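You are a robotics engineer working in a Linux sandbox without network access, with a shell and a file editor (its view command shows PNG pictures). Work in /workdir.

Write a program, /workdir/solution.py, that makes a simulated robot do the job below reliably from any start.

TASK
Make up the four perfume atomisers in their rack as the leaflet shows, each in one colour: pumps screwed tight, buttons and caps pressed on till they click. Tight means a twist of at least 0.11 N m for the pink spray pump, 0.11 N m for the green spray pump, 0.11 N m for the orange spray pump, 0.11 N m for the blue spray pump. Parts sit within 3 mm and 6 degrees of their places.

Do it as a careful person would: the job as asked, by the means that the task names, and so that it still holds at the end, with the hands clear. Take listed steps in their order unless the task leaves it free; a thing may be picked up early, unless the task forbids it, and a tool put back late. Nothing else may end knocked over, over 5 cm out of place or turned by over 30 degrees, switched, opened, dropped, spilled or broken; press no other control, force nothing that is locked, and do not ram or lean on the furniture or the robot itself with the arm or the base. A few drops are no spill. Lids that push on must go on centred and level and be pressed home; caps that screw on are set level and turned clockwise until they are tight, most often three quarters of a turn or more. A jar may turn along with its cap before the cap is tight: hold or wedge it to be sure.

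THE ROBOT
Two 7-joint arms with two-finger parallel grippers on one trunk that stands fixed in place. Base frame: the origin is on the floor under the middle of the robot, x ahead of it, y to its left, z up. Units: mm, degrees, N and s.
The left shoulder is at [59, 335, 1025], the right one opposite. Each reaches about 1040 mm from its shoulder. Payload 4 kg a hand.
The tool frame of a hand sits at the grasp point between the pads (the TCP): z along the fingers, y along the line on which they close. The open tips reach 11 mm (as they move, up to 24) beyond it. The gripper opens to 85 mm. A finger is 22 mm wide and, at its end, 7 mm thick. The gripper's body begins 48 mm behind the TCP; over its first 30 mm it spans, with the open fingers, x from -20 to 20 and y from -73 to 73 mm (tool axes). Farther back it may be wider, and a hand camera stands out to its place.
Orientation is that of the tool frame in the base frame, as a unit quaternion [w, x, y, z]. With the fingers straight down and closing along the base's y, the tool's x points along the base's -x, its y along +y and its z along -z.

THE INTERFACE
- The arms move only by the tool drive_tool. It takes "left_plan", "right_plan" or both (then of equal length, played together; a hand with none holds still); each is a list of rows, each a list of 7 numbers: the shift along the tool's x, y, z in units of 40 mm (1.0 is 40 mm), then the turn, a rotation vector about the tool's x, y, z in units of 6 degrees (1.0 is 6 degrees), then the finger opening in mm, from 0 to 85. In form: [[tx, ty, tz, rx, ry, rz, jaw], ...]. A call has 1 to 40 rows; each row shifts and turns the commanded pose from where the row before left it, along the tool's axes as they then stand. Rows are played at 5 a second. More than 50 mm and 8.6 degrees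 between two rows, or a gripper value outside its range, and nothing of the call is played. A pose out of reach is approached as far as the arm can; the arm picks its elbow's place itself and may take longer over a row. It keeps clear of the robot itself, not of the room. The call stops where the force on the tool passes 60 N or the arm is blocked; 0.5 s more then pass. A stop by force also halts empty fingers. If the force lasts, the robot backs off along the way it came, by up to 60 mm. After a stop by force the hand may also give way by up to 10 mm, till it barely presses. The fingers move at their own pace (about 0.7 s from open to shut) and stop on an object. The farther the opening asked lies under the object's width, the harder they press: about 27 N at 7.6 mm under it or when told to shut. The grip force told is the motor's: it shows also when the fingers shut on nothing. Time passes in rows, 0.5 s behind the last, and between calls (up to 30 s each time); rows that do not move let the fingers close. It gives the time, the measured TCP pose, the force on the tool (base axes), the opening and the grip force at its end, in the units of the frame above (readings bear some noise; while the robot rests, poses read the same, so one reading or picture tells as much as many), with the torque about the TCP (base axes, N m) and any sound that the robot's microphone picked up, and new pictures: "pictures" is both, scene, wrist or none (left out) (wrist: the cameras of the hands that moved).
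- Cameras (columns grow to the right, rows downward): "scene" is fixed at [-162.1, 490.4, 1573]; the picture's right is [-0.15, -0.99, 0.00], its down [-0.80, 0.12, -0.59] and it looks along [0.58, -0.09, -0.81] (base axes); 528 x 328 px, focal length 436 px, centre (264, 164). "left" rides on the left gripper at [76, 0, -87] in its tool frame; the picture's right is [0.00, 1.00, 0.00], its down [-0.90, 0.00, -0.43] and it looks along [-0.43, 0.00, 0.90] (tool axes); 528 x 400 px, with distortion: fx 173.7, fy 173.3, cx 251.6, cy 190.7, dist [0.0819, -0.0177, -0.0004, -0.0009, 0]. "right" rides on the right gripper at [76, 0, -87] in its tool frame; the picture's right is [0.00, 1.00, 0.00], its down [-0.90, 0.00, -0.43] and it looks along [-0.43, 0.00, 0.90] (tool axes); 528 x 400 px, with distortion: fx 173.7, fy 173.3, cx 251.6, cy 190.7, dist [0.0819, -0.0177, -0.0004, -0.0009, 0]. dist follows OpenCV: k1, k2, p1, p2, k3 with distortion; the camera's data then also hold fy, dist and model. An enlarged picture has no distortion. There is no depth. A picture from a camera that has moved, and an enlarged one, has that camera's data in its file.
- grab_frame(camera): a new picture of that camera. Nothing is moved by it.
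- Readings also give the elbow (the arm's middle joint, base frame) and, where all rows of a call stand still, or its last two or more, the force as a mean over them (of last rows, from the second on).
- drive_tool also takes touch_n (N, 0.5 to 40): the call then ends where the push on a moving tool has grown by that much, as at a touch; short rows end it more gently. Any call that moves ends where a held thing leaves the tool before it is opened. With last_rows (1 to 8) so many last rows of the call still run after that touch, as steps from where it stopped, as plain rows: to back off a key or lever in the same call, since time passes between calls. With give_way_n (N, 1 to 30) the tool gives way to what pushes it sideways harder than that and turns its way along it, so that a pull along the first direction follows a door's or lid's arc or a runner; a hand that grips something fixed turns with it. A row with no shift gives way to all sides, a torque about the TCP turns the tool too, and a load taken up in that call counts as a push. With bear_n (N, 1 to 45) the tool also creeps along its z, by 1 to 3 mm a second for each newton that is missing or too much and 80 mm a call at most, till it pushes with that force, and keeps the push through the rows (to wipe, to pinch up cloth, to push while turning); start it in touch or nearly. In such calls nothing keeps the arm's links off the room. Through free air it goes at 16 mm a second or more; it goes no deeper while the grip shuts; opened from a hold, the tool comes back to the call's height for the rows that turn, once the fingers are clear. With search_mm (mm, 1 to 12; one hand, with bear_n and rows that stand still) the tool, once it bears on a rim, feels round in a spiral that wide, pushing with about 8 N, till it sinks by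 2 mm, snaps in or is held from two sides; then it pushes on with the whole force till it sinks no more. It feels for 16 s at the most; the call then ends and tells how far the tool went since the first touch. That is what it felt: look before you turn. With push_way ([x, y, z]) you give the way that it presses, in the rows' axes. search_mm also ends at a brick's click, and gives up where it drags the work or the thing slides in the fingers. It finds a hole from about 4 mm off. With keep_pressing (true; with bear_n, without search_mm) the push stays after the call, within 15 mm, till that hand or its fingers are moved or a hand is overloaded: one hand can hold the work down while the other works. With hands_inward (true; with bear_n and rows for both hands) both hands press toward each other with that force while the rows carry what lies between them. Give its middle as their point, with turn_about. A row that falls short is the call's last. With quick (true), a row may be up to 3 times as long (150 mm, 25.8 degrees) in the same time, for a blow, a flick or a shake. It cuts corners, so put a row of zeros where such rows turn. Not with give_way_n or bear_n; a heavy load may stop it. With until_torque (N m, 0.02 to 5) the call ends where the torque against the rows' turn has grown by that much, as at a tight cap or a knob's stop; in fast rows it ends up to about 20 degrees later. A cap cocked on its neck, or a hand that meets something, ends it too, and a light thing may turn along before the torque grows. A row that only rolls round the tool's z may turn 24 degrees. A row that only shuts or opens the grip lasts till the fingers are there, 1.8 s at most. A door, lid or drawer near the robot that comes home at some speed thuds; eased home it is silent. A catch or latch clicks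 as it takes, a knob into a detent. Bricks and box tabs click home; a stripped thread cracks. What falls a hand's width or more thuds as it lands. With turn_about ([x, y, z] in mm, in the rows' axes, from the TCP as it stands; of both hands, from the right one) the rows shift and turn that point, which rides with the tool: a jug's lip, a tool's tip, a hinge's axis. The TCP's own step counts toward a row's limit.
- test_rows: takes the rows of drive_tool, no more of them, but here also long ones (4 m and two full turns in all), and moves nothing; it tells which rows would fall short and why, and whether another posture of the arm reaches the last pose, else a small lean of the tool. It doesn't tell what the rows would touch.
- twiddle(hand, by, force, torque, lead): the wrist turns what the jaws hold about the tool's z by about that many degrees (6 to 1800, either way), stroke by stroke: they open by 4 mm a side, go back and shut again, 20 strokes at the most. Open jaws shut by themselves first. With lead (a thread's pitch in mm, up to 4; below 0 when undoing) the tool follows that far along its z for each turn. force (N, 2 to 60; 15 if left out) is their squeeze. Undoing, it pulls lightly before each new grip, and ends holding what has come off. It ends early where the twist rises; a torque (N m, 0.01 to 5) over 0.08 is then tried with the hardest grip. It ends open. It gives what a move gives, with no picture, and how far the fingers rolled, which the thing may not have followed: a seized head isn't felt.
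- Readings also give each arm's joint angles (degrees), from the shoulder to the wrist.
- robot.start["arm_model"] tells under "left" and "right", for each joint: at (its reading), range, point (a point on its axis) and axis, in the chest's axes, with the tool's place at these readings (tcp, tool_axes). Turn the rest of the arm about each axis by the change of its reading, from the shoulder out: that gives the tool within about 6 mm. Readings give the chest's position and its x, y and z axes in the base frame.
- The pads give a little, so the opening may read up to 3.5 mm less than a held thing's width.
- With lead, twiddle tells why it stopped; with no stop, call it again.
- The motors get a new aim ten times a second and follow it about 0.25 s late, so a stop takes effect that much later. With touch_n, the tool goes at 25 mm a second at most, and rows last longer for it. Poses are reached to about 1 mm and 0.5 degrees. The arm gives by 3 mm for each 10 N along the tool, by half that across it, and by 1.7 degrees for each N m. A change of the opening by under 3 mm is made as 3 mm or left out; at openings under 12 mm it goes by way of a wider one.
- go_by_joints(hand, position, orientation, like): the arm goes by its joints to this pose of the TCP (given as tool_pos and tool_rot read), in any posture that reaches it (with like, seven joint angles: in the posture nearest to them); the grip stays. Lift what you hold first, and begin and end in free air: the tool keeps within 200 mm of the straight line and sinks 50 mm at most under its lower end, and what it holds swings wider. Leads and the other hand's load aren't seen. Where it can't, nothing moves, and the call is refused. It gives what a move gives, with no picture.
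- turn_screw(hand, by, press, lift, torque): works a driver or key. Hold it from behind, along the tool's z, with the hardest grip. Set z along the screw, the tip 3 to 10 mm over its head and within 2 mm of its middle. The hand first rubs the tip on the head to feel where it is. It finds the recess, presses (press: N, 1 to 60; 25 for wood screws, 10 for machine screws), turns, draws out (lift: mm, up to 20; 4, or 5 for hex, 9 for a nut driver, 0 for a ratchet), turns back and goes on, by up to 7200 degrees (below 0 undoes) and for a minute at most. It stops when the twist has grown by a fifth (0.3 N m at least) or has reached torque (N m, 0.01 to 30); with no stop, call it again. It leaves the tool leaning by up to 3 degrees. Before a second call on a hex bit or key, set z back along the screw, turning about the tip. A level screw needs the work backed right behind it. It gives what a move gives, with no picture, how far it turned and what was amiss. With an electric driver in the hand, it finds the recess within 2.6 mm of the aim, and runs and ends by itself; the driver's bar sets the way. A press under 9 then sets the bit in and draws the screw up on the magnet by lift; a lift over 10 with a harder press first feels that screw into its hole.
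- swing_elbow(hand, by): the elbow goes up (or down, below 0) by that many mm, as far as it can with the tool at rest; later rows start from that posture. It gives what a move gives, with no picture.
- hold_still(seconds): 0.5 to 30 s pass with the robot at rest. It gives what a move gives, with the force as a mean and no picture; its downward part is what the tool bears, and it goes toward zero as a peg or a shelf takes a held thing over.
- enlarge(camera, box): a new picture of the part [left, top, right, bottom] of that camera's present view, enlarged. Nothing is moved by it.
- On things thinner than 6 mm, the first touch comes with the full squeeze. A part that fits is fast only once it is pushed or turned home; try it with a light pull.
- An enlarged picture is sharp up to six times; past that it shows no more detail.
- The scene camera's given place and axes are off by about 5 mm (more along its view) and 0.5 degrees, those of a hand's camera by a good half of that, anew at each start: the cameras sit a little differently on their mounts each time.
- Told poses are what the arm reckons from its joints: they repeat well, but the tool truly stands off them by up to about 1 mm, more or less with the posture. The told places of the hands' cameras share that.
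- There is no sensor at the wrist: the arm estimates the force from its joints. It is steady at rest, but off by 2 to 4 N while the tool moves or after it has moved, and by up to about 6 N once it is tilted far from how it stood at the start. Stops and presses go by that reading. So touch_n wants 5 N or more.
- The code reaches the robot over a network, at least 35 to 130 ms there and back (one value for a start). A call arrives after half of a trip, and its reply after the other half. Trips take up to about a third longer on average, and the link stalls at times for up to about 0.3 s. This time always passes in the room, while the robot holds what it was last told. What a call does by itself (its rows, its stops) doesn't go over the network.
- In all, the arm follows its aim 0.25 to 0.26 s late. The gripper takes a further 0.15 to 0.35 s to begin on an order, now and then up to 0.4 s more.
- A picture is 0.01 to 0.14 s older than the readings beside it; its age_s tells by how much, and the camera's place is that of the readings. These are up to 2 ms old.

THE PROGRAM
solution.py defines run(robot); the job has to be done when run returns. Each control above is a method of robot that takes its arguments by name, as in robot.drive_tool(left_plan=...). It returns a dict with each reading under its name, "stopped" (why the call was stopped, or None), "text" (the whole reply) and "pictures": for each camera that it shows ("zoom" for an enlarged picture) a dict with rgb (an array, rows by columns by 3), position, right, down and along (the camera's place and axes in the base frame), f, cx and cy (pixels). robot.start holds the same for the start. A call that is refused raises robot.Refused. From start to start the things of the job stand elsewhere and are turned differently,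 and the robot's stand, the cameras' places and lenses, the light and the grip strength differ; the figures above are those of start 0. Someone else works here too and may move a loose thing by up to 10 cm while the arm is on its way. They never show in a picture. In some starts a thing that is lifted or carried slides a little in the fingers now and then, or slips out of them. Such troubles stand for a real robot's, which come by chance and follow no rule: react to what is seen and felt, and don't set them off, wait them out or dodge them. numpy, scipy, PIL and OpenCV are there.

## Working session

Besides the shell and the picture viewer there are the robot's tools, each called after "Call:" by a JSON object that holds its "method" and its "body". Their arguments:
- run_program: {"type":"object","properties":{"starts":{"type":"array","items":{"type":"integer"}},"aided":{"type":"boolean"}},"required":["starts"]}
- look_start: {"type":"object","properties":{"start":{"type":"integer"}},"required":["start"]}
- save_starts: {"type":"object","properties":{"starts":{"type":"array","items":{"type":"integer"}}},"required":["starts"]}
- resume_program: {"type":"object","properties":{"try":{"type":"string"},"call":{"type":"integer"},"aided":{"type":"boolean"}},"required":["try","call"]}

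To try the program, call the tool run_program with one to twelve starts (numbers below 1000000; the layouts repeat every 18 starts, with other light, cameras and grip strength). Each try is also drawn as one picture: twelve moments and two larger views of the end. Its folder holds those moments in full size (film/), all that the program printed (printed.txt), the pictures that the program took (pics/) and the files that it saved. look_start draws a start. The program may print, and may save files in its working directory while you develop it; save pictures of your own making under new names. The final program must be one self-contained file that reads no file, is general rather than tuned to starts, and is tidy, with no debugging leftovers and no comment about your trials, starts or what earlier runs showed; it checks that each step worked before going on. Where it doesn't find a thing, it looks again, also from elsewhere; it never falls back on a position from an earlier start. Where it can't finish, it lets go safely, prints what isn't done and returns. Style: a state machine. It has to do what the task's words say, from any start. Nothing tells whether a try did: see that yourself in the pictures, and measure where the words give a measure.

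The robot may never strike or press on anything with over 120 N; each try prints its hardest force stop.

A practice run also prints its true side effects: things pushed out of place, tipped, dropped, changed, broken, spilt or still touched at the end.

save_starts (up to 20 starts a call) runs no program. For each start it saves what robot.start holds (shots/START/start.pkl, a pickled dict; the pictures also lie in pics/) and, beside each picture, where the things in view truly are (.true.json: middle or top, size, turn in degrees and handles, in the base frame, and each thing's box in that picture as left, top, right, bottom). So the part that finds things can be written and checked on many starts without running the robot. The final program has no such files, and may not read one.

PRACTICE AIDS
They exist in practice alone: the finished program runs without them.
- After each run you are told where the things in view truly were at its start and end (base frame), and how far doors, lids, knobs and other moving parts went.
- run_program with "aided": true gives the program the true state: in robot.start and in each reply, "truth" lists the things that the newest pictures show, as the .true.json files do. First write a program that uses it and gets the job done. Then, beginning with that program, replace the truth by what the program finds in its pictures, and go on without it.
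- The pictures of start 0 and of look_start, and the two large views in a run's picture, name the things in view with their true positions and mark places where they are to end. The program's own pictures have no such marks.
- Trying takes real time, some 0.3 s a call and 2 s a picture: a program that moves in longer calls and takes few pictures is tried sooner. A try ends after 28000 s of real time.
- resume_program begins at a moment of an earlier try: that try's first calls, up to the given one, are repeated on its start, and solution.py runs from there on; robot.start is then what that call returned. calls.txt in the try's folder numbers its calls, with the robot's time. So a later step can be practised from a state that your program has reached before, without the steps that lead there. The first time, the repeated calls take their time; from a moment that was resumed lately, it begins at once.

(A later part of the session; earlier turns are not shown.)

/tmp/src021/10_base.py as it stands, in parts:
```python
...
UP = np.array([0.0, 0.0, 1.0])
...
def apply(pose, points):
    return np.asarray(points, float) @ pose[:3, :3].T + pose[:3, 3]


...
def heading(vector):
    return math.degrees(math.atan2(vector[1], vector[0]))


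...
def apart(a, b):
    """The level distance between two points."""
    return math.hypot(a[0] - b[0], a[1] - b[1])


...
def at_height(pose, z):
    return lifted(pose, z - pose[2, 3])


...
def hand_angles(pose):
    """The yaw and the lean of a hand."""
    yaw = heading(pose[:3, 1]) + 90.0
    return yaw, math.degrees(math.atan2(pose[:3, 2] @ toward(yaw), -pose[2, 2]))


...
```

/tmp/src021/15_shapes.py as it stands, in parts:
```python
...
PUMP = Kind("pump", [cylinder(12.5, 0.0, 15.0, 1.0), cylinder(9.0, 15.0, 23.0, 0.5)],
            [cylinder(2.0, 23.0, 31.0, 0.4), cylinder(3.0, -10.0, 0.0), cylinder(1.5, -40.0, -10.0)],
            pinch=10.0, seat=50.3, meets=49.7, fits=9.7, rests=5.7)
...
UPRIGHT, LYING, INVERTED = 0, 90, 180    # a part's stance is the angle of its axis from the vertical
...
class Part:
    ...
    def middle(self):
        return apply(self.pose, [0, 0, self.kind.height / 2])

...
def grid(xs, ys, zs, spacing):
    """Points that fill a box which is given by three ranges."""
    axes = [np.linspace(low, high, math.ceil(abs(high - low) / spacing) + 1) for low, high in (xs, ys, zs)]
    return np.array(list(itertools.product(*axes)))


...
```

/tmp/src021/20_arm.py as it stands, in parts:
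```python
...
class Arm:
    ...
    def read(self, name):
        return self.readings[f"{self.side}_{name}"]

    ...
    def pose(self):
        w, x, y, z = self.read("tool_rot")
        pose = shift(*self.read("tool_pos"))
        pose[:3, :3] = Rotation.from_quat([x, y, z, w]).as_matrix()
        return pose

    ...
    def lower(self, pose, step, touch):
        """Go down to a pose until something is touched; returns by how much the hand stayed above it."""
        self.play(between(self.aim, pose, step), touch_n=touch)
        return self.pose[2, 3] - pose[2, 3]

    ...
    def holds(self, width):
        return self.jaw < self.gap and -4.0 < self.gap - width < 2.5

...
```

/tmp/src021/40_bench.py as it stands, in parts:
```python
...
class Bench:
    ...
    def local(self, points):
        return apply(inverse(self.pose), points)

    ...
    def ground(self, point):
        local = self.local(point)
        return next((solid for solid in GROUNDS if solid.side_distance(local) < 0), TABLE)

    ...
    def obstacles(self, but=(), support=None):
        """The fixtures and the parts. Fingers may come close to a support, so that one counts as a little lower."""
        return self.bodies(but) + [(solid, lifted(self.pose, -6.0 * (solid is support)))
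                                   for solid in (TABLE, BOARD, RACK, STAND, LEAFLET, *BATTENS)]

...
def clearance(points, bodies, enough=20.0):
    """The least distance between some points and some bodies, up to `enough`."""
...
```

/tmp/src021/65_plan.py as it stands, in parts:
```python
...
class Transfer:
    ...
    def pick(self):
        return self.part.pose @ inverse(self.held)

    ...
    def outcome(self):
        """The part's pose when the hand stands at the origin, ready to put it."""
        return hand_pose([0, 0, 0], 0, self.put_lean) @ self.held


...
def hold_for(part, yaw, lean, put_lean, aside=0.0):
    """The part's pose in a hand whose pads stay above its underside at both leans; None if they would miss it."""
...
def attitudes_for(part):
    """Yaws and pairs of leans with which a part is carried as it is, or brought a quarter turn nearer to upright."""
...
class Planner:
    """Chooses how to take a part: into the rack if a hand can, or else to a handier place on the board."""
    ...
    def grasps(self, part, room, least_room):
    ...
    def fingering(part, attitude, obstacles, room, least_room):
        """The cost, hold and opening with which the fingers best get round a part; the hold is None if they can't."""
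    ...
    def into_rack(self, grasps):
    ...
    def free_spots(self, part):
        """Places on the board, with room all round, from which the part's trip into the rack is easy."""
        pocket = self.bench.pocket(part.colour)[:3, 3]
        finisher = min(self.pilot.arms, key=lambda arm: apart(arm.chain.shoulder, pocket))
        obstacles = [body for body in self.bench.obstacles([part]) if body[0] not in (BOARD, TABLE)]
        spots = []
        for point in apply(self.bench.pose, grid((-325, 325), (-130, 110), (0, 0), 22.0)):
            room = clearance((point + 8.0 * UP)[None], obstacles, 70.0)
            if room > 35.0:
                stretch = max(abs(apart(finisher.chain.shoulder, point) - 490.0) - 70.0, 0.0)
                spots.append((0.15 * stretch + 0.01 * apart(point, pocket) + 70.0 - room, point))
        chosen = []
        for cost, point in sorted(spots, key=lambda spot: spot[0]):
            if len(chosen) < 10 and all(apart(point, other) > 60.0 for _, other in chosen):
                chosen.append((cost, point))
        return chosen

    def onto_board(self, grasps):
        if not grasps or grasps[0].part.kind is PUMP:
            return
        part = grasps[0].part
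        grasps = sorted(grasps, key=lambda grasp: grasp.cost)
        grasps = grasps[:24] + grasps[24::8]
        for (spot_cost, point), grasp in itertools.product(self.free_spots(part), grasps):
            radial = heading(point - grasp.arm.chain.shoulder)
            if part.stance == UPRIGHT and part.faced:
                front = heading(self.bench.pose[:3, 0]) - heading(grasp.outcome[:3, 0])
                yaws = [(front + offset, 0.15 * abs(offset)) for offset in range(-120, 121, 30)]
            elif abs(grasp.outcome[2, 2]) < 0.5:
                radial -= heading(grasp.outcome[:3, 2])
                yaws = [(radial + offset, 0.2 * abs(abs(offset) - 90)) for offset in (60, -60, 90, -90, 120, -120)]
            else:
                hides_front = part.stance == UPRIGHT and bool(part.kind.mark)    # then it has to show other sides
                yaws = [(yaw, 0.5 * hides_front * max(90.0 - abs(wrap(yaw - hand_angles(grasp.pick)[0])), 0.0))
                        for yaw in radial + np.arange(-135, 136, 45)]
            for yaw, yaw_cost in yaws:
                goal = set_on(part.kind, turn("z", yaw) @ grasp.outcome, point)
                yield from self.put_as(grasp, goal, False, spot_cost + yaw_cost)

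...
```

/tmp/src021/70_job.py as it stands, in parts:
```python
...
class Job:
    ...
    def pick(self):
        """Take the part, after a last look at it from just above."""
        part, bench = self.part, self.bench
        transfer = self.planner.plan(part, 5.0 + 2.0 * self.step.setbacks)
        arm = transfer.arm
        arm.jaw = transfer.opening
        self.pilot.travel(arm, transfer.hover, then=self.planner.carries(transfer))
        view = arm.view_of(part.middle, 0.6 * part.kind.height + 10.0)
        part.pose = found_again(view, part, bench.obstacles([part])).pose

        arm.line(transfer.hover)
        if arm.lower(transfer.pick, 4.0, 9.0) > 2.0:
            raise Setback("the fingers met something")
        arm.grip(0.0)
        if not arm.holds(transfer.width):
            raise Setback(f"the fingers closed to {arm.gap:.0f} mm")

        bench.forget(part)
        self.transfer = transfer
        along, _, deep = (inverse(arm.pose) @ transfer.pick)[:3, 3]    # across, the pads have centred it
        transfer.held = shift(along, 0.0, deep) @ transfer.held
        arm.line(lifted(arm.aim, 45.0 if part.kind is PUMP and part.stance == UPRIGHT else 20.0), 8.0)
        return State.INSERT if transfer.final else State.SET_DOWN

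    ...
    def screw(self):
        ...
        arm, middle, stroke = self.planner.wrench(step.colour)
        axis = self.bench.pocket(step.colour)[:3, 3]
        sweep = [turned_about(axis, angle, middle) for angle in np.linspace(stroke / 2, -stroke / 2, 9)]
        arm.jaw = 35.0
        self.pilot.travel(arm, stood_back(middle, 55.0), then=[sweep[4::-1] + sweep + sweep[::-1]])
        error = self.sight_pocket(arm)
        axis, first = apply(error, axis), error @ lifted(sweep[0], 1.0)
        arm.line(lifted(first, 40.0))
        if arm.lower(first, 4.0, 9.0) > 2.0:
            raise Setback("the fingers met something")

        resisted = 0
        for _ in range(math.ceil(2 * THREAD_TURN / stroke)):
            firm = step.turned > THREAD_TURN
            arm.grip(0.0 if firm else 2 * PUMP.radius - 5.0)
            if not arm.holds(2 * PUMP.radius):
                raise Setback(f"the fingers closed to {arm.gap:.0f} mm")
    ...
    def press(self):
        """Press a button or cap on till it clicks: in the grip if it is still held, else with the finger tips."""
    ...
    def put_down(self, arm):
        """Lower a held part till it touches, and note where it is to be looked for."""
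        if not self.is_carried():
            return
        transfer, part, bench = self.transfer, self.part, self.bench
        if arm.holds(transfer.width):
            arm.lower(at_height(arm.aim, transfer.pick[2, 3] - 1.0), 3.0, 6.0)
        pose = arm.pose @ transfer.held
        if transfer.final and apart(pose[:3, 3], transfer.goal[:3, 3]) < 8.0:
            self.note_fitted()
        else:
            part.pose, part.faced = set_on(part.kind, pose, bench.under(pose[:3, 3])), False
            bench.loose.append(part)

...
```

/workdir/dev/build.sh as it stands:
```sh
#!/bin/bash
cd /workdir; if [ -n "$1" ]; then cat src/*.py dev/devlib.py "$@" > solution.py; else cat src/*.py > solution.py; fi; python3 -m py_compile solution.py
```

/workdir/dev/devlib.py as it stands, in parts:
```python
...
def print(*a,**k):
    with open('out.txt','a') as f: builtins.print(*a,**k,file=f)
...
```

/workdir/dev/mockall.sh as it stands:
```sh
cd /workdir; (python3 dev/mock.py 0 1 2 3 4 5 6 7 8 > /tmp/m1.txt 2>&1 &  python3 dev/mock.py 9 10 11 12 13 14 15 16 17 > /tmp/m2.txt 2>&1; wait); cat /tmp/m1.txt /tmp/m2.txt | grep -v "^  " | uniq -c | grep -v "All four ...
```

```bash
cd /workdir && cat src/50_find.py | sed -n 1,240p
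```

```text
# ---------------------------------------------------------------- finding the rack

def blobs(view, mask, z):
    """The patches of a mask: for each its pixels, its place at the height z and its area in square mm."""
    count, labels, stats, centres = cv2.connectedComponentsWithStats(mask.astype(np.uint8))
    for k in range(1, count):
        if stats[k, cv2.CC_STAT_AREA] >= 10:
            point = view.on_level(centres[k], z)
            yield labels == k, point, stats[k, cv2.CC_STAT_AREA] / view.scale(point) ** 2


def dot_colours(view, pose):
    """The colours of the rack's dots from left to right, or None if they don't all show."""
    ring = np.array([toward(angle) for angle in range(0, 360, 30)])
    shown = np.zeros((len(DOTS), len(COLOURS)))
    for i, dot in enumerate(DOTS):
        inside, around = (apply(pose, radius * ring + [dot.x, dot.y, dot.top]) for radius in (4.0, 11.0))
        step = np.median(view.at(view.contrast, inside), axis=0) - np.median(view.at(view.contrast, around), axis=0)
        if view.sees(view.project(inside)).all() and np.linalg.norm(step) > 0.08:
            shown[i] = [view.at(view.tint(colour), inside).mean() for colour in COLOURS]
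    order = max(itertools.permutations(range(len(COLOURS))), key=lambda order: shown[range(len(DOTS)), order].sum())
    return [list(COLOURS)[k] for k in order] if shown[range(len(DOTS)), order].min() > 0.4 else None


def guess_racks(view):
    """Poses of the board that put a row of colour dots on dark wood, each with a score."""
    z = USUAL_BOARD_HEIGHT + RACK.top
    dots = [point for colour in COLOURS for _, point, area in blobs(view, view.tint(colour, True) > 0.5, z)
            if 40 < area < 320 and 350 < np.linalg.norm(point[:2]) < 1000]
    hue, saturation, _ = view.tones
    wood = ((np.abs(wrap(hue - 15.0)) < 25.0) & (saturation > 0.15) & (saturation < 0.65)).astype(np.float32)
    top = np.vstack([grid((-128, 128), (y, y), (RACK.top, RACK.top), 16.0) for y in (-2, 18, 60)])
    for (a, b), (left, right) in itertools.product(itertools.permutations(dots, 2), itertools.combinations(POCKETS, 2)):
        if abs(apart(a, b) / (right - left) - 1) < 0.1 and toward(heading(b - a) + 90.0) @ a > 0:
            pose = shift(*(a + b) / 2) @ turn("z", heading(b - a)) @ shift(-(left + right) / 2, -DOT_Y, -RACK.top)
            points = apply(pose, top)
            wooden = np.mean(view.at(wood, points) * view.sees(view.project(points)))
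            found = sum(any(apart(apply(pose, [x, DOT_Y, 0]), dot) < 8 for dot in dots) for x in POCKETS)
            if found >= 3 and wooden > 0.5:
                yield found + 2 * wooden + (right - left) / 1000, pose


# ---------------------------------------------------------------- finding parts

def ways_to_rest(bench, view, pixel, area):
    """Each kind and stance of a part that could show at this pixel with this area, with poses to try."""
    for kind, ground in itertools.product(KINDS, GROUNDS):
        if ground is STAND or ground in FLOORS:
            stances = [UPRIGHT] if kind is (PUMP if ground is STAND else VIAL) else []
        else:
            stances = [LYING] if kind is PUMP else [UPRIGHT, LYING]
        for stance in stances if area > 0.5 * kind.radius * kind.height else []:
            point = view.on_level(pixel, bench.height(ground) + (kind.radius if stance == LYING else kind.height / 2))
            if bench.ground(point) is ground:
                if stance == LYING:
                    yaws = range(0, 180 if len(kind.coloured) == 1 else 360, 15)
                else:
                    yaws = range(0, 90, 10) if kind is VIAL else [0]
                yield kind, [resting(kind, stance, bench.under(point), yaw) for yaw in yaws]


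def match(view, evidence, part, patch):
    """Slide a part's silhouette over a patch of evidence (1 for it, -1 against); returns the area that it explains."""
    rim = max(2, round(2.5 * view.scale(part.middle)))
    pixels = [view.project(cloud) for cloud in part.clouds]
    corner = np.floor(np.vstack(pixels).min(axis=0)) - rim - 1
    size = (np.ceil(np.vstack(pixels).max(axis=0)) - corner + rim + 2).astype(int)
    fine = np.zeros(3 * size[::-1], np.uint8)
    for outline in pixels:
        corners = cv2.convexHull(((outline - corner) * 3 + 1).astype(np.float32))
        cv2.fillConvexPoly(fine, np.round(corners * 16).astype(np.int32), 255, shift=4)
    inside = cv2.resize(fine, tuple(size), interpolation=cv2.INTER_AREA).astype(np.float32) / 255
    left, top, width, height = patch
    first = np.minimum([left, top], [left + width, top + height] - size) - rim
    extent = np.maximum([left + width, top + height], np.array([left, top]) + size) + rim - first
    window = cv2.warpAffine(evidence, np.float32([[1, 0, -first[0]], [0, 1, -first[1]]]), tuple(extent))
    gains = (cv2.matchTemplate(window, inside, cv2.TM_CCORR)
             - cv2.matchTemplate(np.maximum(window, 0), grown(inside, rim) - inside, cv2.TM_CCORR))
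    _, gain, _, place = cv2.minMaxLoc(gains)
    middle = part.middle
    part.pose = shift(*(view.on_level(view.project(middle) + first + place - corner, middle[2]) - middle)) @ part.pose
    return gain


def settle(view, part, blockers=(), reaches=(2.0, 1.2, 0.7, 0.5)):
    """Move a resting part onto its edges; returns the share of its outline that lies on an edge."""
    turns = part.kind is VIAL or part.stance == LYING
    part.pose, support = fit(view, part.kind.coloured, part.pose, shift(*part.middle), [4, 4, 0, 0, 0, 10 * turns],
                             reaches, blockers)
    return support


def is_hollow(view, part):
    """Whether the upper end of a standing button or cap shows the rim of an opening."""
    centre = np.append(part.middle[:2], part.middle[2] + part.kind.height / 2)
    radii = np.arange(0.5, part.kind.radius - 1.0, 0.15)
    rays = np.array([toward(angle) for angle in range(0, 360, 10)])
    profile = view.sample(view.contrast, view.project(centre + radii[:, None] * rays[:, None]))
    steps = np.linalg.norm(gaussian_filter1d(profile, 1.5, axis=1, order=1), axis=2)
    return np.median(maximum_filter1d(steps, 5, axis=1)[:, 4:-6], axis=0).max() > 0.03


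def explain(view, bench, colour, evidence, patch, point, area):
    """The part that best explains a patch of colour, or None."""
    box = cv2.boundingRect(patch.astype(np.uint8))
    gains = {}
    for kind, poses in ways_to_rest(bench, view, view.project(point), area):
        tries = [Part(colour, kind, pose, detail=view.scale(point)) for pose in poses]
        gain, part = max(((match(view, evidence, part, box), part) for part in tries), key=lambda pair: pair[0])
        if not hidden(part.middle[None], view.eye, [(STAND, bench.pose), (RACK, bench.pose)], -2.0)[0]:
            gains[part] = gain
    best = max(gains.values(), default=0.0)
    rivals = [part for part, gain in gains.items() if gain > max(0.6 * best, 0.0)]
    for part in rivals:
        support = settle(view, part)
        filled = np.maximum(evidence, 0)[view.paint(part.clouds) > 0]
        part.score = (gains[part] / best * filled.sum() / max(len(filled), 1) + support) / 2
        part.score += (0.1 * (part.kind is PUMP) if part.stance == UPRIGHT else -0.15 / part.detail)
    return max(rivals, key=lambda part: part.score, default=None)


def spot_parts(view, bench):
    """The loose parts that a view shows."""
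    margin = 3.0 * view.f / (view.eye[2] - bench.pose[2, 3])
    known = [cloud for part in bench.fitted for cloud in part.clouds] + [apply(bench.pose, dot.cloud) for dot in DOTS]
    free = 1 - (view.paint(known, 1.5 * margin) | grown(view.fingers, 2))
    wood = view.paint([apply(bench.pose, solid.cloud) for solid in (RACK, STAND, *BATTENS)], 2 * margin)
    wood |= view.paint([apply(bench.pose, BOARD.cloud)], 2 * margin) - shrunk(
        view.paint([apply(bench.pose, BOARD.cloud[BOARD.cloud[:, 2] == BOARD.top])]), margin)
    tints = {colour: view.tint(colour, wood) for colour in COLOURS}
    plain = 1 - np.minimum(sum(tints.values()) + view.glare, 1.0)
    parts = []
    for colour, tint in tints.items():
        evidence = (tint - 0.6 * plain) * free
        for _ in range(2):
            for patch, point, area in list(blobs(view, evidence > 0, bench.pose[2, 3] + 15.0)):
                part = None
                if 50 < area < 6000 and bench.covers(point):
                    part = explain(view, bench, colour, evidence, patch, point, area)
                if part is None or part.score < 0.4:
                    evidence[patch] = 0
                    continue
                evidence[view.paint(part.clouds, 2.5 * view.scale(point)) > 0] = 0
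                outline = np.vstack(part.clouds)
                if view.sees(view.project(outline), 0).all() and view.at(view.fingers, outline).mean() < 0.05:
                    parts.append(part)
    for part in parts:
        if part.kind in (BUTTON, CAP) and part.stance == UPRIGHT and part.detail > 3 and is_hollow(view, part):
            part.pose = reversed_pose(part)
    return sorted(parts, key=lambda part: part.score)


def colour_share(view, part):
    """How much of a part's silhouette shows its colour, or glare; 1 if the view doesn't show that place."""
    silhouette = (view.paint(part.clouds) > 0) & (view.fingers == 0)
    if not view.sees(view.project(np.vstack(part.clouds))).all() or not silhouette.any():
        return 1.0
    return np.maximum(view.tint(part.colour), 0.5 * view.glare)[silhouette].mean()


def found_again(view, part, blockers):
    """A part as a new view shows it, close to where it was; one that is hidden is taken to have stayed."""
    if len(contour(view, part.kind.coloured, part.pose, blockers)[0]) < 16:
        return part
    seen = replace(part, pose=slide_onto_edges(view, part.kind.coloured, part.pose, 4.5, blockers))
    if settle(view, seen, blockers) < 0.35 or colour_share(view, seen) < 0.4:
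        raise Setback("it is no longer where it was")
    return seen


def take_in(view, bench):
    """Bring the bench's list of loose parts up to date with a view."""
    for part in list(bench.loose):
        if colour_share(view, part) < 0.15 and not hidden(part.middle[None], view.eye, bench.obstacles([part]), 2.0)[0]:
            bench.forget(part)
    for part in spot_parts(view, bench):
        bench.note(part)


# ---------------------------------------------------------------- labels and nozzles

def open_sides(part, eye, turns, bodies):
    """Of these turns of a standing part about its axis, those at which an eye would see its mark."""
    normals = np.array([toward(heading(-part.pose[:3, 1]) + angle) for angle in turns])
    points = apply(part.pose, [0, 0, part.kind.mark[0]]) + part.kind.radius * normals
    seen = ((normals * unit(eye - points)).sum(axis=1) > 0.3) & ~hidden(points, eye, bodies, 3.5)
    return [angle for angle, shows in zip(turns, seen) if shows]


def label_strength(view, pose):
    """From 0 to 1, how clearly a vial at this pose shows lettering on its front."""
    z, half = VIAL.mark
    face = grid((-half, half), (-VIAL.radius,) * 2, (z - half, z + half), 0.5)
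    level = view.at(view.contrast[..., 0], apply(pose, face)).reshape(math.isqrt(len(face)), -1)
    ink = cv2.morphologyEx(level, cv2.MORPH_BLACKHAT, np.ones((9, 9), np.uint8))
    return float(ramp(np.percentile(ink, 90), 0.015, 0.115))


def nozzle_strength(view, colour, pose):
    """From 0 to 1, how much colour is missing where the white nozzle of a button at this pose would be."""
    hue, saturation, _ = view.tones
    purity = (saturation * np.cos(np.radians(hue - COLOURS[colour][0]))).astype(np.float32)
    z, half = BUTTON.mark
    nozzle = grid((-half, half), (-BUTTON.radius - NOZZLE.top,) * 2, (z - half, z + half), half / 2)
    usual = max(np.median(view.at(purity, apply(pose, nozzle - 4.2 * UP))), 0.1)
    return float(np.clip(1 - view.at(purity, apply(pose, nozzle)).mean() / usual, 0, 1))


def fit_nozzle(view, part, angle):
    """A button's turn, made more exact on the edges of its nozzle; None if there are no such edges."""
    frame = part.pose @ turn("z", angle) @ shift(z=BUTTON.mark[0])
    guess = frame @ shift(y=-BUTTON.radius) @ turn("x", 90)
    seen, support = fit(view, [NOZZLE], guess, frame, [0, 0, 0.5, 0, 0, 10], (1.0, 0.7, 0.5, 0.4))
    return angle + rotation_vector(seen @ inverse(guess))[2] if support > 0.6 else None


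def find_mark(view, part, turns):
    """The turn of a standing part about its axis that puts its front where the view shows its mark, or None."""
    poses = [part.pose @ turn("z", angle) for angle in turns]
    strengths = np.array([label_strength(view, pose) if part.kind is VIAL else nozzle_strength(view, part.colour, pose)
                          for pose in poses])
    if strengths.max(initial=0.0) < 0.45:
        return None
    offsets = wrap(np.array(turns) - turns[strengths.argmax()])
    weights = np.maximum(strengths - 0.5 * strengths.max(), 0) * (np.abs(offsets) < 30)
    angle = turns[strengths.argmax()] + np.average(offsets, weights=weights)
    return angle if part.kind is VIAL else fit_nozzle(view, part, angle)


def points_backward(view, part):
    """Whether a lying button's nozzle, which is nearer its top, shows near the end that was taken for its bottom."""
    def palest(pose):
        return max(nozzle_strength(view, part.colour, pose @ turn("z", angle)) for angle in range(0, 360, 10)
                   if -(pose @ turn("z", angle))[2, 1] > 0.3)
    return palest(reversed_pose(part)) > palest(part.pose)
```

```bash
cd /workdir && python3 - <<'EOF'
p='src/70_job.py'; s=open(p).read()
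def rep(a,b):
    global s
    assert s.count(a)==1,(a,s.count(a)); s=s.replace(a,b)
rep('if arm.lower(transfer.pick, 4.0, 9.0) > 2.0:','if arm.lower(transfer.pick, 4.0, 9.0) > 4.5:')
rep('if arm.lower(first, 4.0, 9.0) > 2.0:','if arm.lower(first, 4.0, 9.0) > 4.5:')
rep('''        if arm.holds(transfer.width):
            arm.lower(at_height(arm.aim, transfer.pick[2, 3] - 1.0), 3.0, 6.0)
''','''        if arm.holds(transfer.width):
            level = transfer.pick[2, 3] - 1.0
            if arm.lower(at_height(arm.aim, level), 3.0, 6.0) > 4.5 and part.kind is PUMP and part.stance == UPRIGHT:
                arm.press(7.0, search_mm=5.0)    # its tube has missed the hole in the stand
                arm.lower(at_height(arm.aim, level), 3.0, 6.0)
''')
open(p,'w').write(s)
p='src/65_plan.py'; s=open(p).read()
rep('''        spots = []
        for point in apply(self.bench.pose, grid((-325, 325), (-130, 110), (0, 0), 22.0)):
            room = clearance((point + 8.0 * UP)[None], obstacles, 70.0)
            if room > 35.0:
''','''        spots = []
        for point in apply(self.bench.pose, grid((-325, 325), (-130, 110), (0, 0), 22.0)):
            room = clearance((point + 8.0 * UP)[None], obstacles, 70.0)
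            if room > (58.0 if part.kind is PUMP else 35.0):
''')
rep('''        if not grasps or grasps[0].part.kind is PUMP:
            return
''','''        grasps = [grasp for grasp in grasps if grasp.part.kind is not PUMP or abs(grasp.outcome[2, 2]) < 0.1]
        if not grasps:
            return
''')
rep('''    def onto_board(self, grasps):
''','''    def onto_board(self, grasps):
        """Trips to a free place on the board; a pump can only lie there."""
''')
open(p,'w').write(s)
EOF
(MESS=1 python3 dev/mock.py 0 1 2 3 4 5 6 7 8 > /tmp/m1.txt 2>&1 & MESS=1 python3 dev/mock.py 9 10 11 12 13 14 15 16 17 > /tmp/m2.txt 2>&1; wait); cat /tmp/m1.txt /tmp/m2.txt | grep -v "^  " | uniq -c | grep -v "All four" | sed 's/array([^)]*)//' | cut -c1-200 | head -70
```

```text
      8 green pump, PICK: no hand can take it
      1 Not done: the green pump; no hand can take it.
      1 Not done: the green button; it was not begun.
      1 Not done: the green cap; it was not begun.
      1 0 t 1067 cpu 41 margin 7.7 ('set_down pink cap', 'left', ) clear 2.7 ('screw blue pump', 'left') {'pic': 135, 'survey': 1, 'swing': 3, 'recover': 8, 'swingH': 1, 'set_down': 4}
      1 1 t 1344 cpu 26 margin 9.2 ('set_down blue cap', 'right', ) clear 2.3 ('screw pink pump', 'right') {'pic': 152, 'swing': 5, 'survey': 1, 'set_down': 6}
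      1 2 t 1305 cpu 24 margin 10.2 ('set_down orange vial', 'left', ) clear 2.7 ('screw orange pump', 'right') {'pic': 151, 'swing': 2, 'survey': 1, 'set_down': 6}
      1 3 t 1397 cpu 39 margin 9.5 ('set_down orange button', 'left', ) clear 2.7 ('screw blue pump', 'left') {'pic': 167, 'survey': 1, 'set_down': 10, 'swing': 7}
      8 green pump, PICK: no hand can take it
      1 Not done: the green pump; no hand can take it.
      1 Not done: the green button; it was not begun.
      1 Not done: the green cap; it was not begun.
      1 4 t 1095 cpu 29 margin 9.2 ('set_down orange button', 'left', ) clear 1.1 ('pick orange pump', 'right') {'pic': 138, 'survey': 1, 'set_down': 4, 'recover': 8, 'swing': 2}
      1 5 t 1373 cpu 48 margin 9.1 ('face orange button', 'left', ) clear 1.5 ('pick pink cap', 'right') {'pic': 157, 'survey': 1, 'set_down': 7, 'swing': 5}
      8 orange pump, PICK: no hand can take it
      1 Not done: the orange pump; no hand can take it.
      1 Not done: the orange button; it was not begun.
      1 Not done: the orange cap; it was not begun.
      1 6 t 1154 cpu 45 margin 9.8 ('face pink button', 'right', ) clear 2.7 ('screw green pump', 'right') {'pic': 148, 'survey': 1, 'recover': 8, 'swing': 7, 'set_down': 7}
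      1 7 t 1366 cpu 30 margin 16.4 ('face green button', 'left', ) clear 2.2 ('screw blue pump', 'left') {'pic': 157, 'survey': 1, 'set_down': 7, 'swing': 3}
      1 8 t 1407 cpu 38 margin 9.5 ('pick blue vial', 'left', ) clear 2.7 ('screw pink pump', 'left') {'pic': 162, 'survey': 1, 'set_down': 8, 'swing': 4}
      1 Not done: the blue pump; it was not found.
      1 Not done: the blue button; it was not begun.
      1 Not done: the blue cap; it was not begun.
      1 9 t 1372 cpu 35 margin 11.3 ('face pink button', 'left', ) clear 2.7 ('screw orange pump', 'left') {'pic': 188, 'survey': 1, 'swing': 4, 'set_down': 21}
      1 10 t 1262 cpu 37 margin 9.2 ('seek pink vial', 'right', ) clear -1.8 ('pick green pump', 'right') {'pic': 148, 'survey': 1, 'set_down': 5, 'swing': 2}
      1 11 t 1337 cpu 28 margin 14.3 ('face blue button', 'left', ) clear 2.7 ('screw pink pump', 'left') {'pic': 156, 'survey': 1, 'set_down': 6}
      1 12 t 1258 cpu 28 margin 13.0 ('pick blue vial', 'right', ) clear 2.2 ('screw pink pump', 'right') {'pic': 145, 'survey': 1, 'set_down': 4, 'swing': 2}
      1 13 t 1366 cpu 35 margin 9.6 ('seek orange cap', 'left', ) clear 2.2 ('screw blue pump', 'right') {'pic': 154, 'survey': 1, 'set_down': 7, 'swing': 3}
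      1 14 t 1328 cpu 30 margin 11.8 ('insert green button', 'right', ) clear 2.3 ('screw pink pump', 'right') {'pic': 155, 'survey': 1, 'set_down': 6, 'swing': 2}
      1 15 t 1317 cpu 25 margin 16.3 ('pick green pump', 'left', ) clear 2.7 ('screw blue pump', 'right') {'pic': 156, 'survey': 1, 'set_down': 7}
      1 16 t 1242 cpu 28 margin 10.0 ('face green button', 'left', ) clear -1.6 ('pick orange button', 'right') {'pic': 146, 'survey': 1, 'set_down': 4}
      1 17 t 1257 cpu 42 margin 6.0 ('insert blue pump', 'right', ) clear 2.7 ('screw orange pump', 'right') {'pic': 146, 'survey': 1, 'set_down': 5, 'swing': 2}
```

```bash
cd /workdir && cat > dev/t8.py <<'EOF'
import sys
src=open('/workdir/dev/mock.py').read()
head,tail=src.split("if __name__=='__main__':")
exec(head)
_plan=Planner.plan; done=set()
def plan(self,part,room):
    if part.kind is PUMP and part.stance==LYING and (part.colour,room)[0] not in done:
        g=list(self.grasps(part,room,-2.0))
        print(part,'at',self.bench.local(part.middle).round(),part.middle.round(),'top',round(heading(part.pose[:3,2])),'grasps',len(g),Counter((x.arm.side,*np.round(hand_angles(x.pick)).astype(int).tolist(),x.put_lean) for x in g).keys())
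        print(' slack',[(a.side,round(apart(a.chain.shoulder,part.middle)),round(heading(part.middle-a.chain.shoulder))) for a in self.pilot.arms],'rack',len(list(self.into_rack(g))),'board',len(list(self.onto_board(g))),'spots',len(self.free_spots(part)))
        for a in attitudes_for(part)[:6]+attitudes_for(part)[7:9]: print('   ',np.round(a),hold_for(part,*a) is not None,self.fingering(part,a,self.bench.obstacles([part],self.bench.ground(part.middle)),room,-2.0)[0])
        done.add(part.colour)
    return _plan(self,part,room)
Planner.plan=plan
exec("if True:"+tail)
EOF
MESS=1 python3 dev/t8.py 0 4 6 9 2>&1 | uniq | grep -v "^Not\|PICK" | cut -c1-330
```

```text
green pump at [257.  58.  12.] [708. 344. 770.] top 144 grasps 0 dict_keys([])
 slack [('left', 648, 1), ('right', 935, 46)] rack 0 board 0 spots 10
    [144. -35.  55.] True inf
    [144. -30.  60.] True inf
    [144. -15.  60.] True inf
    [324.  55. -35.] True inf
    [324.  50. -40.] True inf
    [324.  60. -15.] True inf
    [144.   0.   0.] True inf
    [144.  10.  10.] True inf
orange pump at [195. -62.  12.] [579. 303. 770.] top -85 grasps 25 dict_keys([('left', -85, -35, 55), ('right', -85, -35, 55), ('left', -85, -30, 60), ('right', -85, -30, 60), ('left', -85, -15, 60), ('left', 95, 55, -35), ('right', 95, 55, -35), ('left', 95, 50, -40), ('right', 95, 50, -40), ('left', 95, 60, -15), ('right', 95,
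 slack [('left', 520, -3), ('right', 818, 51)] rack 28 board 728 spots 10
    [-85. -35.  55.] True 0.0
    [-85. -30.  60.] True 0.0
    [-85. -15.  60.] True 0.0
    [ 95.  55. -35.] True 0.0
    [ 95.  50. -40.] True 0.0
    [ 95.  60. -15.] True 0.0
    [-85.   0.   0.] True 0.0
    [-85.  10.  10.] True 0.0
0 t 1067 cpu 45 margin 7.7 ('set_down pink cap', 'left', array([-14.,  61., -16.,  25.,  17., 109.,  12.])) clear 2.7 ('screw blue pump', 'left') {'pic': 135, 'survey': 1, 'swing': 3, 'recover': 8, 'swingH': 1, 'set_down': 4}
pink pump at [233. -78.  12.] [ 608. -183.  770.] top 68 grasps 20 dict_keys([('left', 68, -35, 55), ('right', 68, -35, 55), ('left', 68, -30, 60), ('right', 68, -30, 60), ('right', 68, -15, 60), ('left', 248, 50, -40), ('right', 68, -10, -10), ('right', 68, 0, 0), ('right', 68, 10, 10), ('right', 68, 20, 20), ('right', 68, 30, 
 slack [('left', 751, -43), ('right', 567, 15)] rack 26 board 162 spots 10
    [ 68. -35.  55.] True 0.8977566894058793
    [ 68. -30.  60.] True 0.0
    [ 68. -15.  60.] True 0.0
    [248.  55. -35.] True inf
    [248.  50. -40.] True 33.31599968300149
    [248.  60. -15.] True inf
    [68.  0.  0.] True 0.0
    [68. 10. 10.] True 0.0
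blue pump at [252.  73.  12.] [ 759. -202.  770.] top -153 grasps 5 dict_keys([('right', 207, -15, 60), ('right', 207, -10, -10), ('right', 27, 10, 10), ('right', 27, 20, 20), ('right', 27, 30, 30)])
 slack [('left', 879, -37), ('right', 711, 10)] rack 0 board 54 spots 10
    [-153.  -35.   55.] True inf
    [-153.  -30.   60.] True inf
    [-153.  -15.   60.] True 68.38682052388253
    [ 27.  55. -35.] True inf
    [ 27.  50. -40.] True inf
    [ 27.  60. -15.] True inf
    [-153.    0.    0.] True 10.0
    [-153.   10.   10.] True 0.0
4 t 1095 cpu 27 margin 9.2 ('set_down orange button', 'left', array([ 49.,  50.,  36.,  80., 166., -58., -85.])) clear 1.1 ('pick orange pump', 'right') {'pic': 138, 'survey': 1, 'set_down': 4, 'recover': 8, 'swing': 2}
6 t 1156 cpu 47 margin 9.8 ('set_down pink cap', 'right', array([  74.,   77.,   60.,  117.,   74.,    2., -165.])) clear 2.7 ('screw green pump', 'right') {'pic': 148, 'survey': 1, 'recover': 8, 'swing': 7, 'set_down': 7}
9 t 1372 cpu 42 margin 11.3 ('face pink button', 'left', array([-83.,  31., -28., 132.,  71.,   6., -45.])) clear 2.7 ('screw orange pump', 'left') {'pic': 188, 'survey': 1, 'swing': 4, 'set_down': 21}
```

```bash
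cd /workdir && for n in 4 6 9; do MESS=1 V=1 python3 dev/t8.py $n 2>&1 | uniq | grep "pump\|slack" | grep -v "^Not\|PICK" | cut -c1-260 | head -12; done
```

```text
pink pump at [233. -78.  12.] [ 608. -183.  770.] top 68 grasps 20 dict_keys([('left', 68, -35, 55), ('right', 68, -35, 55), ('left', 68, -30, 60), ('right', 68, -30, 60), ('right', 68, -15, 60), ('left', 248, 50, -40), ('right', 68, -10, -10), ('right', 68, 0
 slack [('left', 751, -43), ('right', 567, 15)] rack 26 board 162 spots 10
   pick pink pump 9 cpu1.2 ('right', True, array([ 68., -30.]), array([36., 60.]), 41, 1, array([-96.,  38.,  60.]))
green pump at [295. -23.  12.] [ 663. -245.  770.] top 96 grasps 0 dict_keys([])
 slack [('left', 834, -44), ('right', 609, 8)] rack 0 board 0 spots 10
orange pump at [120. -40.  12.] [646. -70. 770.] top 107 grasps 23 dict_keys([('left', 107, -35, 55), ('right', 107, -35, 55), ('left', 107, -30, 60), ('right', 107, -30, 60), ('left', 107, -15, 60), ('right', 107, -15, 60), ('left', 107, -10, -10), ('right', 
 slack [('left', 709, -34), ('right', 641, 24)] rack 28 board 381 spots 10
   pick orange pump 10 cpu1.9 ('right', True, array([107., -30.]), array([28., 60.]), 34, 49, array([32., 38., 60.]))
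blue pump at [252.  73.  12.] [ 759. -202.  770.] top -153 grasps 5 dict_keys([('right', 207, -15, 60), ('right', 207, -10, -10), ('right', 27, 10, 10), ('right', 27, 20, 20), ('right', 27, 30, 30)])
 slack [('left', 879, -37), ('right', 711, 10)] rack 0 board 54 spots 10
   pick blue pump 8 cpu1.0 ('right', False, array([27., 10.]), array([-70.,  10.]), 41, 127, array([ 206., -104.,   12.]))
   pick blue pump 10 cpu0.3 ('right', True, array([110., -35.]), array([23., 55.]), 41, 2, array([96., 38., 60.]))
   pick pink pump 8 cpu0.7 ('right', True, array([-45.,  10.]), array([-8., 10.]), 41, 1, array([-96.,  38.,  60.]))
   pick green pump 8 cpu0.6 ('right', True, array([-60.,  10.]), array([-14.,  10.]), 41, 1, array([-32.,  38.,  60.]))
orange pump at [180.  61.  12.] [ 436. -620.  770.] top 38 grasps 0 dict_keys([])
 slack [('left', 1022, -68), ('right', 475, -38)] rack 0 board 0 spots 10
   pick blue pump 8 cpu0.3 ('right', True, array([-45.,  10.]), array([-27.,  10.]), 41, 1, array([96., 38., 60.]))
6 t 1154 cpu 41 margin 9.8 ('face pink button', 'right', array([-81.,  41., -13., 134., -33.,  41., 165.])) clear 2.7 ('screw green pump', 'right') {'pic': 148, 'survey': 1, 'recover': 8, 'swing': 7, 'set_down': 7}
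pink pump at [197. -46.  12.] [627. 278. 770.] top 39 grasps 15 dict_keys([('left', 39, -30, 60), ('left', 39, -15, 60), ('left', 39, -10, -10), ('left', 39, 0, 0), ('left', 39, 10, 10), ('left', 39, 20, 20), ('left', 39, 30, 30), ('right', 39, 30, 30), ('left
 slack [('left', 570, -5), ('right', 831, 47)] rack 4 board 671 spots 10
   pick pink pump 8 cpu1.4 ('left', False, array([39., 10.]), array([143.,  10.]), 41, 108, array([-292.,   24.,   12.]))
   pick pink pump 19 cpu0.8 ('left', True, array([143., -35.]), array([67., 55.]), 41, 4, array([-96.,  38.,  60.]))
   pick green pump 8 cpu0.5 ('left', True, array([-15.,  10.]), array([20., 10.]), 41, 2, array([-32.,  38.,  60.]))
   pick orange pump 8 cpu0.5 ('left', True, array([ 0., 10.]), array([14., 10.]), 41, 1, array([32., 38., 60.]))
blue pump at [348. -45.  12.] [735. 171. 770.] top 2 grasps 9 dict_keys([('left', 2, 0, 0), ('left', 2, 10, 10), ('left', 2, 20, 20), ('left', 2, 30, 30), ('right', 2, 30, 30), ('left', 2, 40, 40), ('right', 2, 40, 40), ('left', 182, -10, -10), ('left', 182, 0
 slack [('left', 693, -13), ('right', 840, 37)] rack 0 board 431 spots 10
   pick blue pump 8 cpu0.8 ('left', False, array([ 2., 10.]), array([85., 10.]), 41, 106, array([181., -73.,  12.]))
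   pick blue pump 10 cpu0.6 ('left', False, array([265.,  10.]), array([265.,  10.]), 41, 108, array([181., -73.,  12.]))
   pick blue pump 10 cpu0.7 ('left', False, array([265.,  10.]), array([265.,  10.]), 41, 108, array([181., -73.,  12.]))
   pick blue pump 10 cpu0.6 ('left', False, array([265.,  10.]), array([265.,  10.]), 41, 108, array([181., -73.,  12.]))
```

```bash
cd /workdir && bash dev/mockall.sh | cut -c1-170 | head -30; bash dev/build.sh; awk 'length>120' solution.py | wc -l; python3 -m pyflakes solution.py 2>&1 | head
```

```text
      1 0 t 1205 cpu 33 margin 10.8 ('seek pink button', 'left', ) clear 2.7 ('screw blue pump', 'left') {'pic': 134, 'survey': 1, 'swing': 5, 'set_down': 2}
      1 1 t 1174 cpu 19 margin 18.8 ('face blue button', 'right', ) clear 2.2 ('screw pink pump', 'right') {'pic': 130, 'swing': 1, 'survey': 1, 'set_down': 1}
      1 2 t 1173 cpu 18 margin 21.3 ('face orange button', 'left', ) clear 2.7 ('screw pink pump', 'left') {'pic': 132, 'swing': 1, 'survey': 1, 'set_down': 1}
      1 3 t 1241 cpu 33 margin 9.4 ('seek green vial', 'left', ) clear 2.7 ('screw blue pump', 'left') {'pic': 142, 'survey': 1, 'set_down': 4, 'swing': 4}
      1 4 t 1195 cpu 21 margin 20.3 ('face blue vial', 'left', ) clear 2.3 ('screw orange pump', 'right') {'pic': 128, 'survey': 1, 'set_down': 1, 'swing': 1}
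      1 5 t 1187 cpu 23 margin 9.2 ('insert orange vial', 'left', ) clear 2.2 ('screw green pump', 'right') {'pic': 138, 'survey': 1, 'set_down': 2}
      1 6 t 1093 cpu 24 margin 9.1 ('seek green cap', 'right', ) clear 2.7 ('screw blue pump', 'right') {'pic': 124, 'survey': 1}
      1 7 t 1143 cpu 22 margin 16.0 ('face green button', 'left', ) clear 2.3 ('screw blue pump', 'right') {'pic': 125, 'survey': 1}
      1 8 t 1317 cpu 33 margin 9.0 ('set_down green cap', 'right', ) clear 2.7 ('screw pink pump', 'left') {'pic': 151, 'survey': 1, 'set_down': 5, 'swing': 3}
      1 9 t 1155 cpu 25 margin 11.6 ('set_down orange button', 'left', ) clear 2.7 ('screw orange pump', 'left') {'pic': 133, 'survey': 1, 'set_down': 2, 'swing': 2}
      1 10 t 1112 cpu 35 margin 11.8 ('seek pink vial', 'right', ) clear 2.7 ('screw green pump', 'right') {'pic': 129, 'survey': 1}
      1 11 t 1237 cpu 26 margin 12.1 ('pick pink button', 'right', ) clear 2.7 ('screw pink pump', 'left') {'pic': 139, 'survey': 1, 'set_down': 3, 'swing': 1}
      1 12 t 1165 cpu 24 margin 10.9 ('face orange button', 'right', ) clear 2.3 ('screw pink pump', 'right') {'pic': 136, 'survey': 1, 'set_down': 2}
      1 13 t 1207 cpu 25 margin 15.4 ('face blue button', 'left', ) clear 2.2 ('screw blue pump', 'right') {'pic': 133, 'survey': 1, 'set_down': 1}
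      1 14 t 1187 cpu 23 margin 16.0 ('face orange button', 'right', ) clear 2.2 ('screw pink pump', 'right') {'pic': 133, 'survey': 1, 'set_down': 1, 'swing': 1}
      1 15 t 1209 cpu 19 margin 17.4 ('face green button', 'left', ) clear 2.3 ('screw green pump', 'right') {'pic': 138, 'survey': 1, 'set_down': 3, 'swing': 1}
      1 16 t 1180 cpu 27 margin 15.6 ('pick orange button', 'right', ) clear 2.2 ('screw pink pump', 'right') {'pic': 135, 'survey': 1, 'set_down': 1}
      1 17 t 1203 cpu 36 margin 9.5 ('seek orange cap', 'right', ) clear 2.7 ('screw pink pump', 'right') {'pic': 139, 'survey': 1, 'set_down': 3, 'swing': 2}
0
python3.13: No module named pyflakes
```

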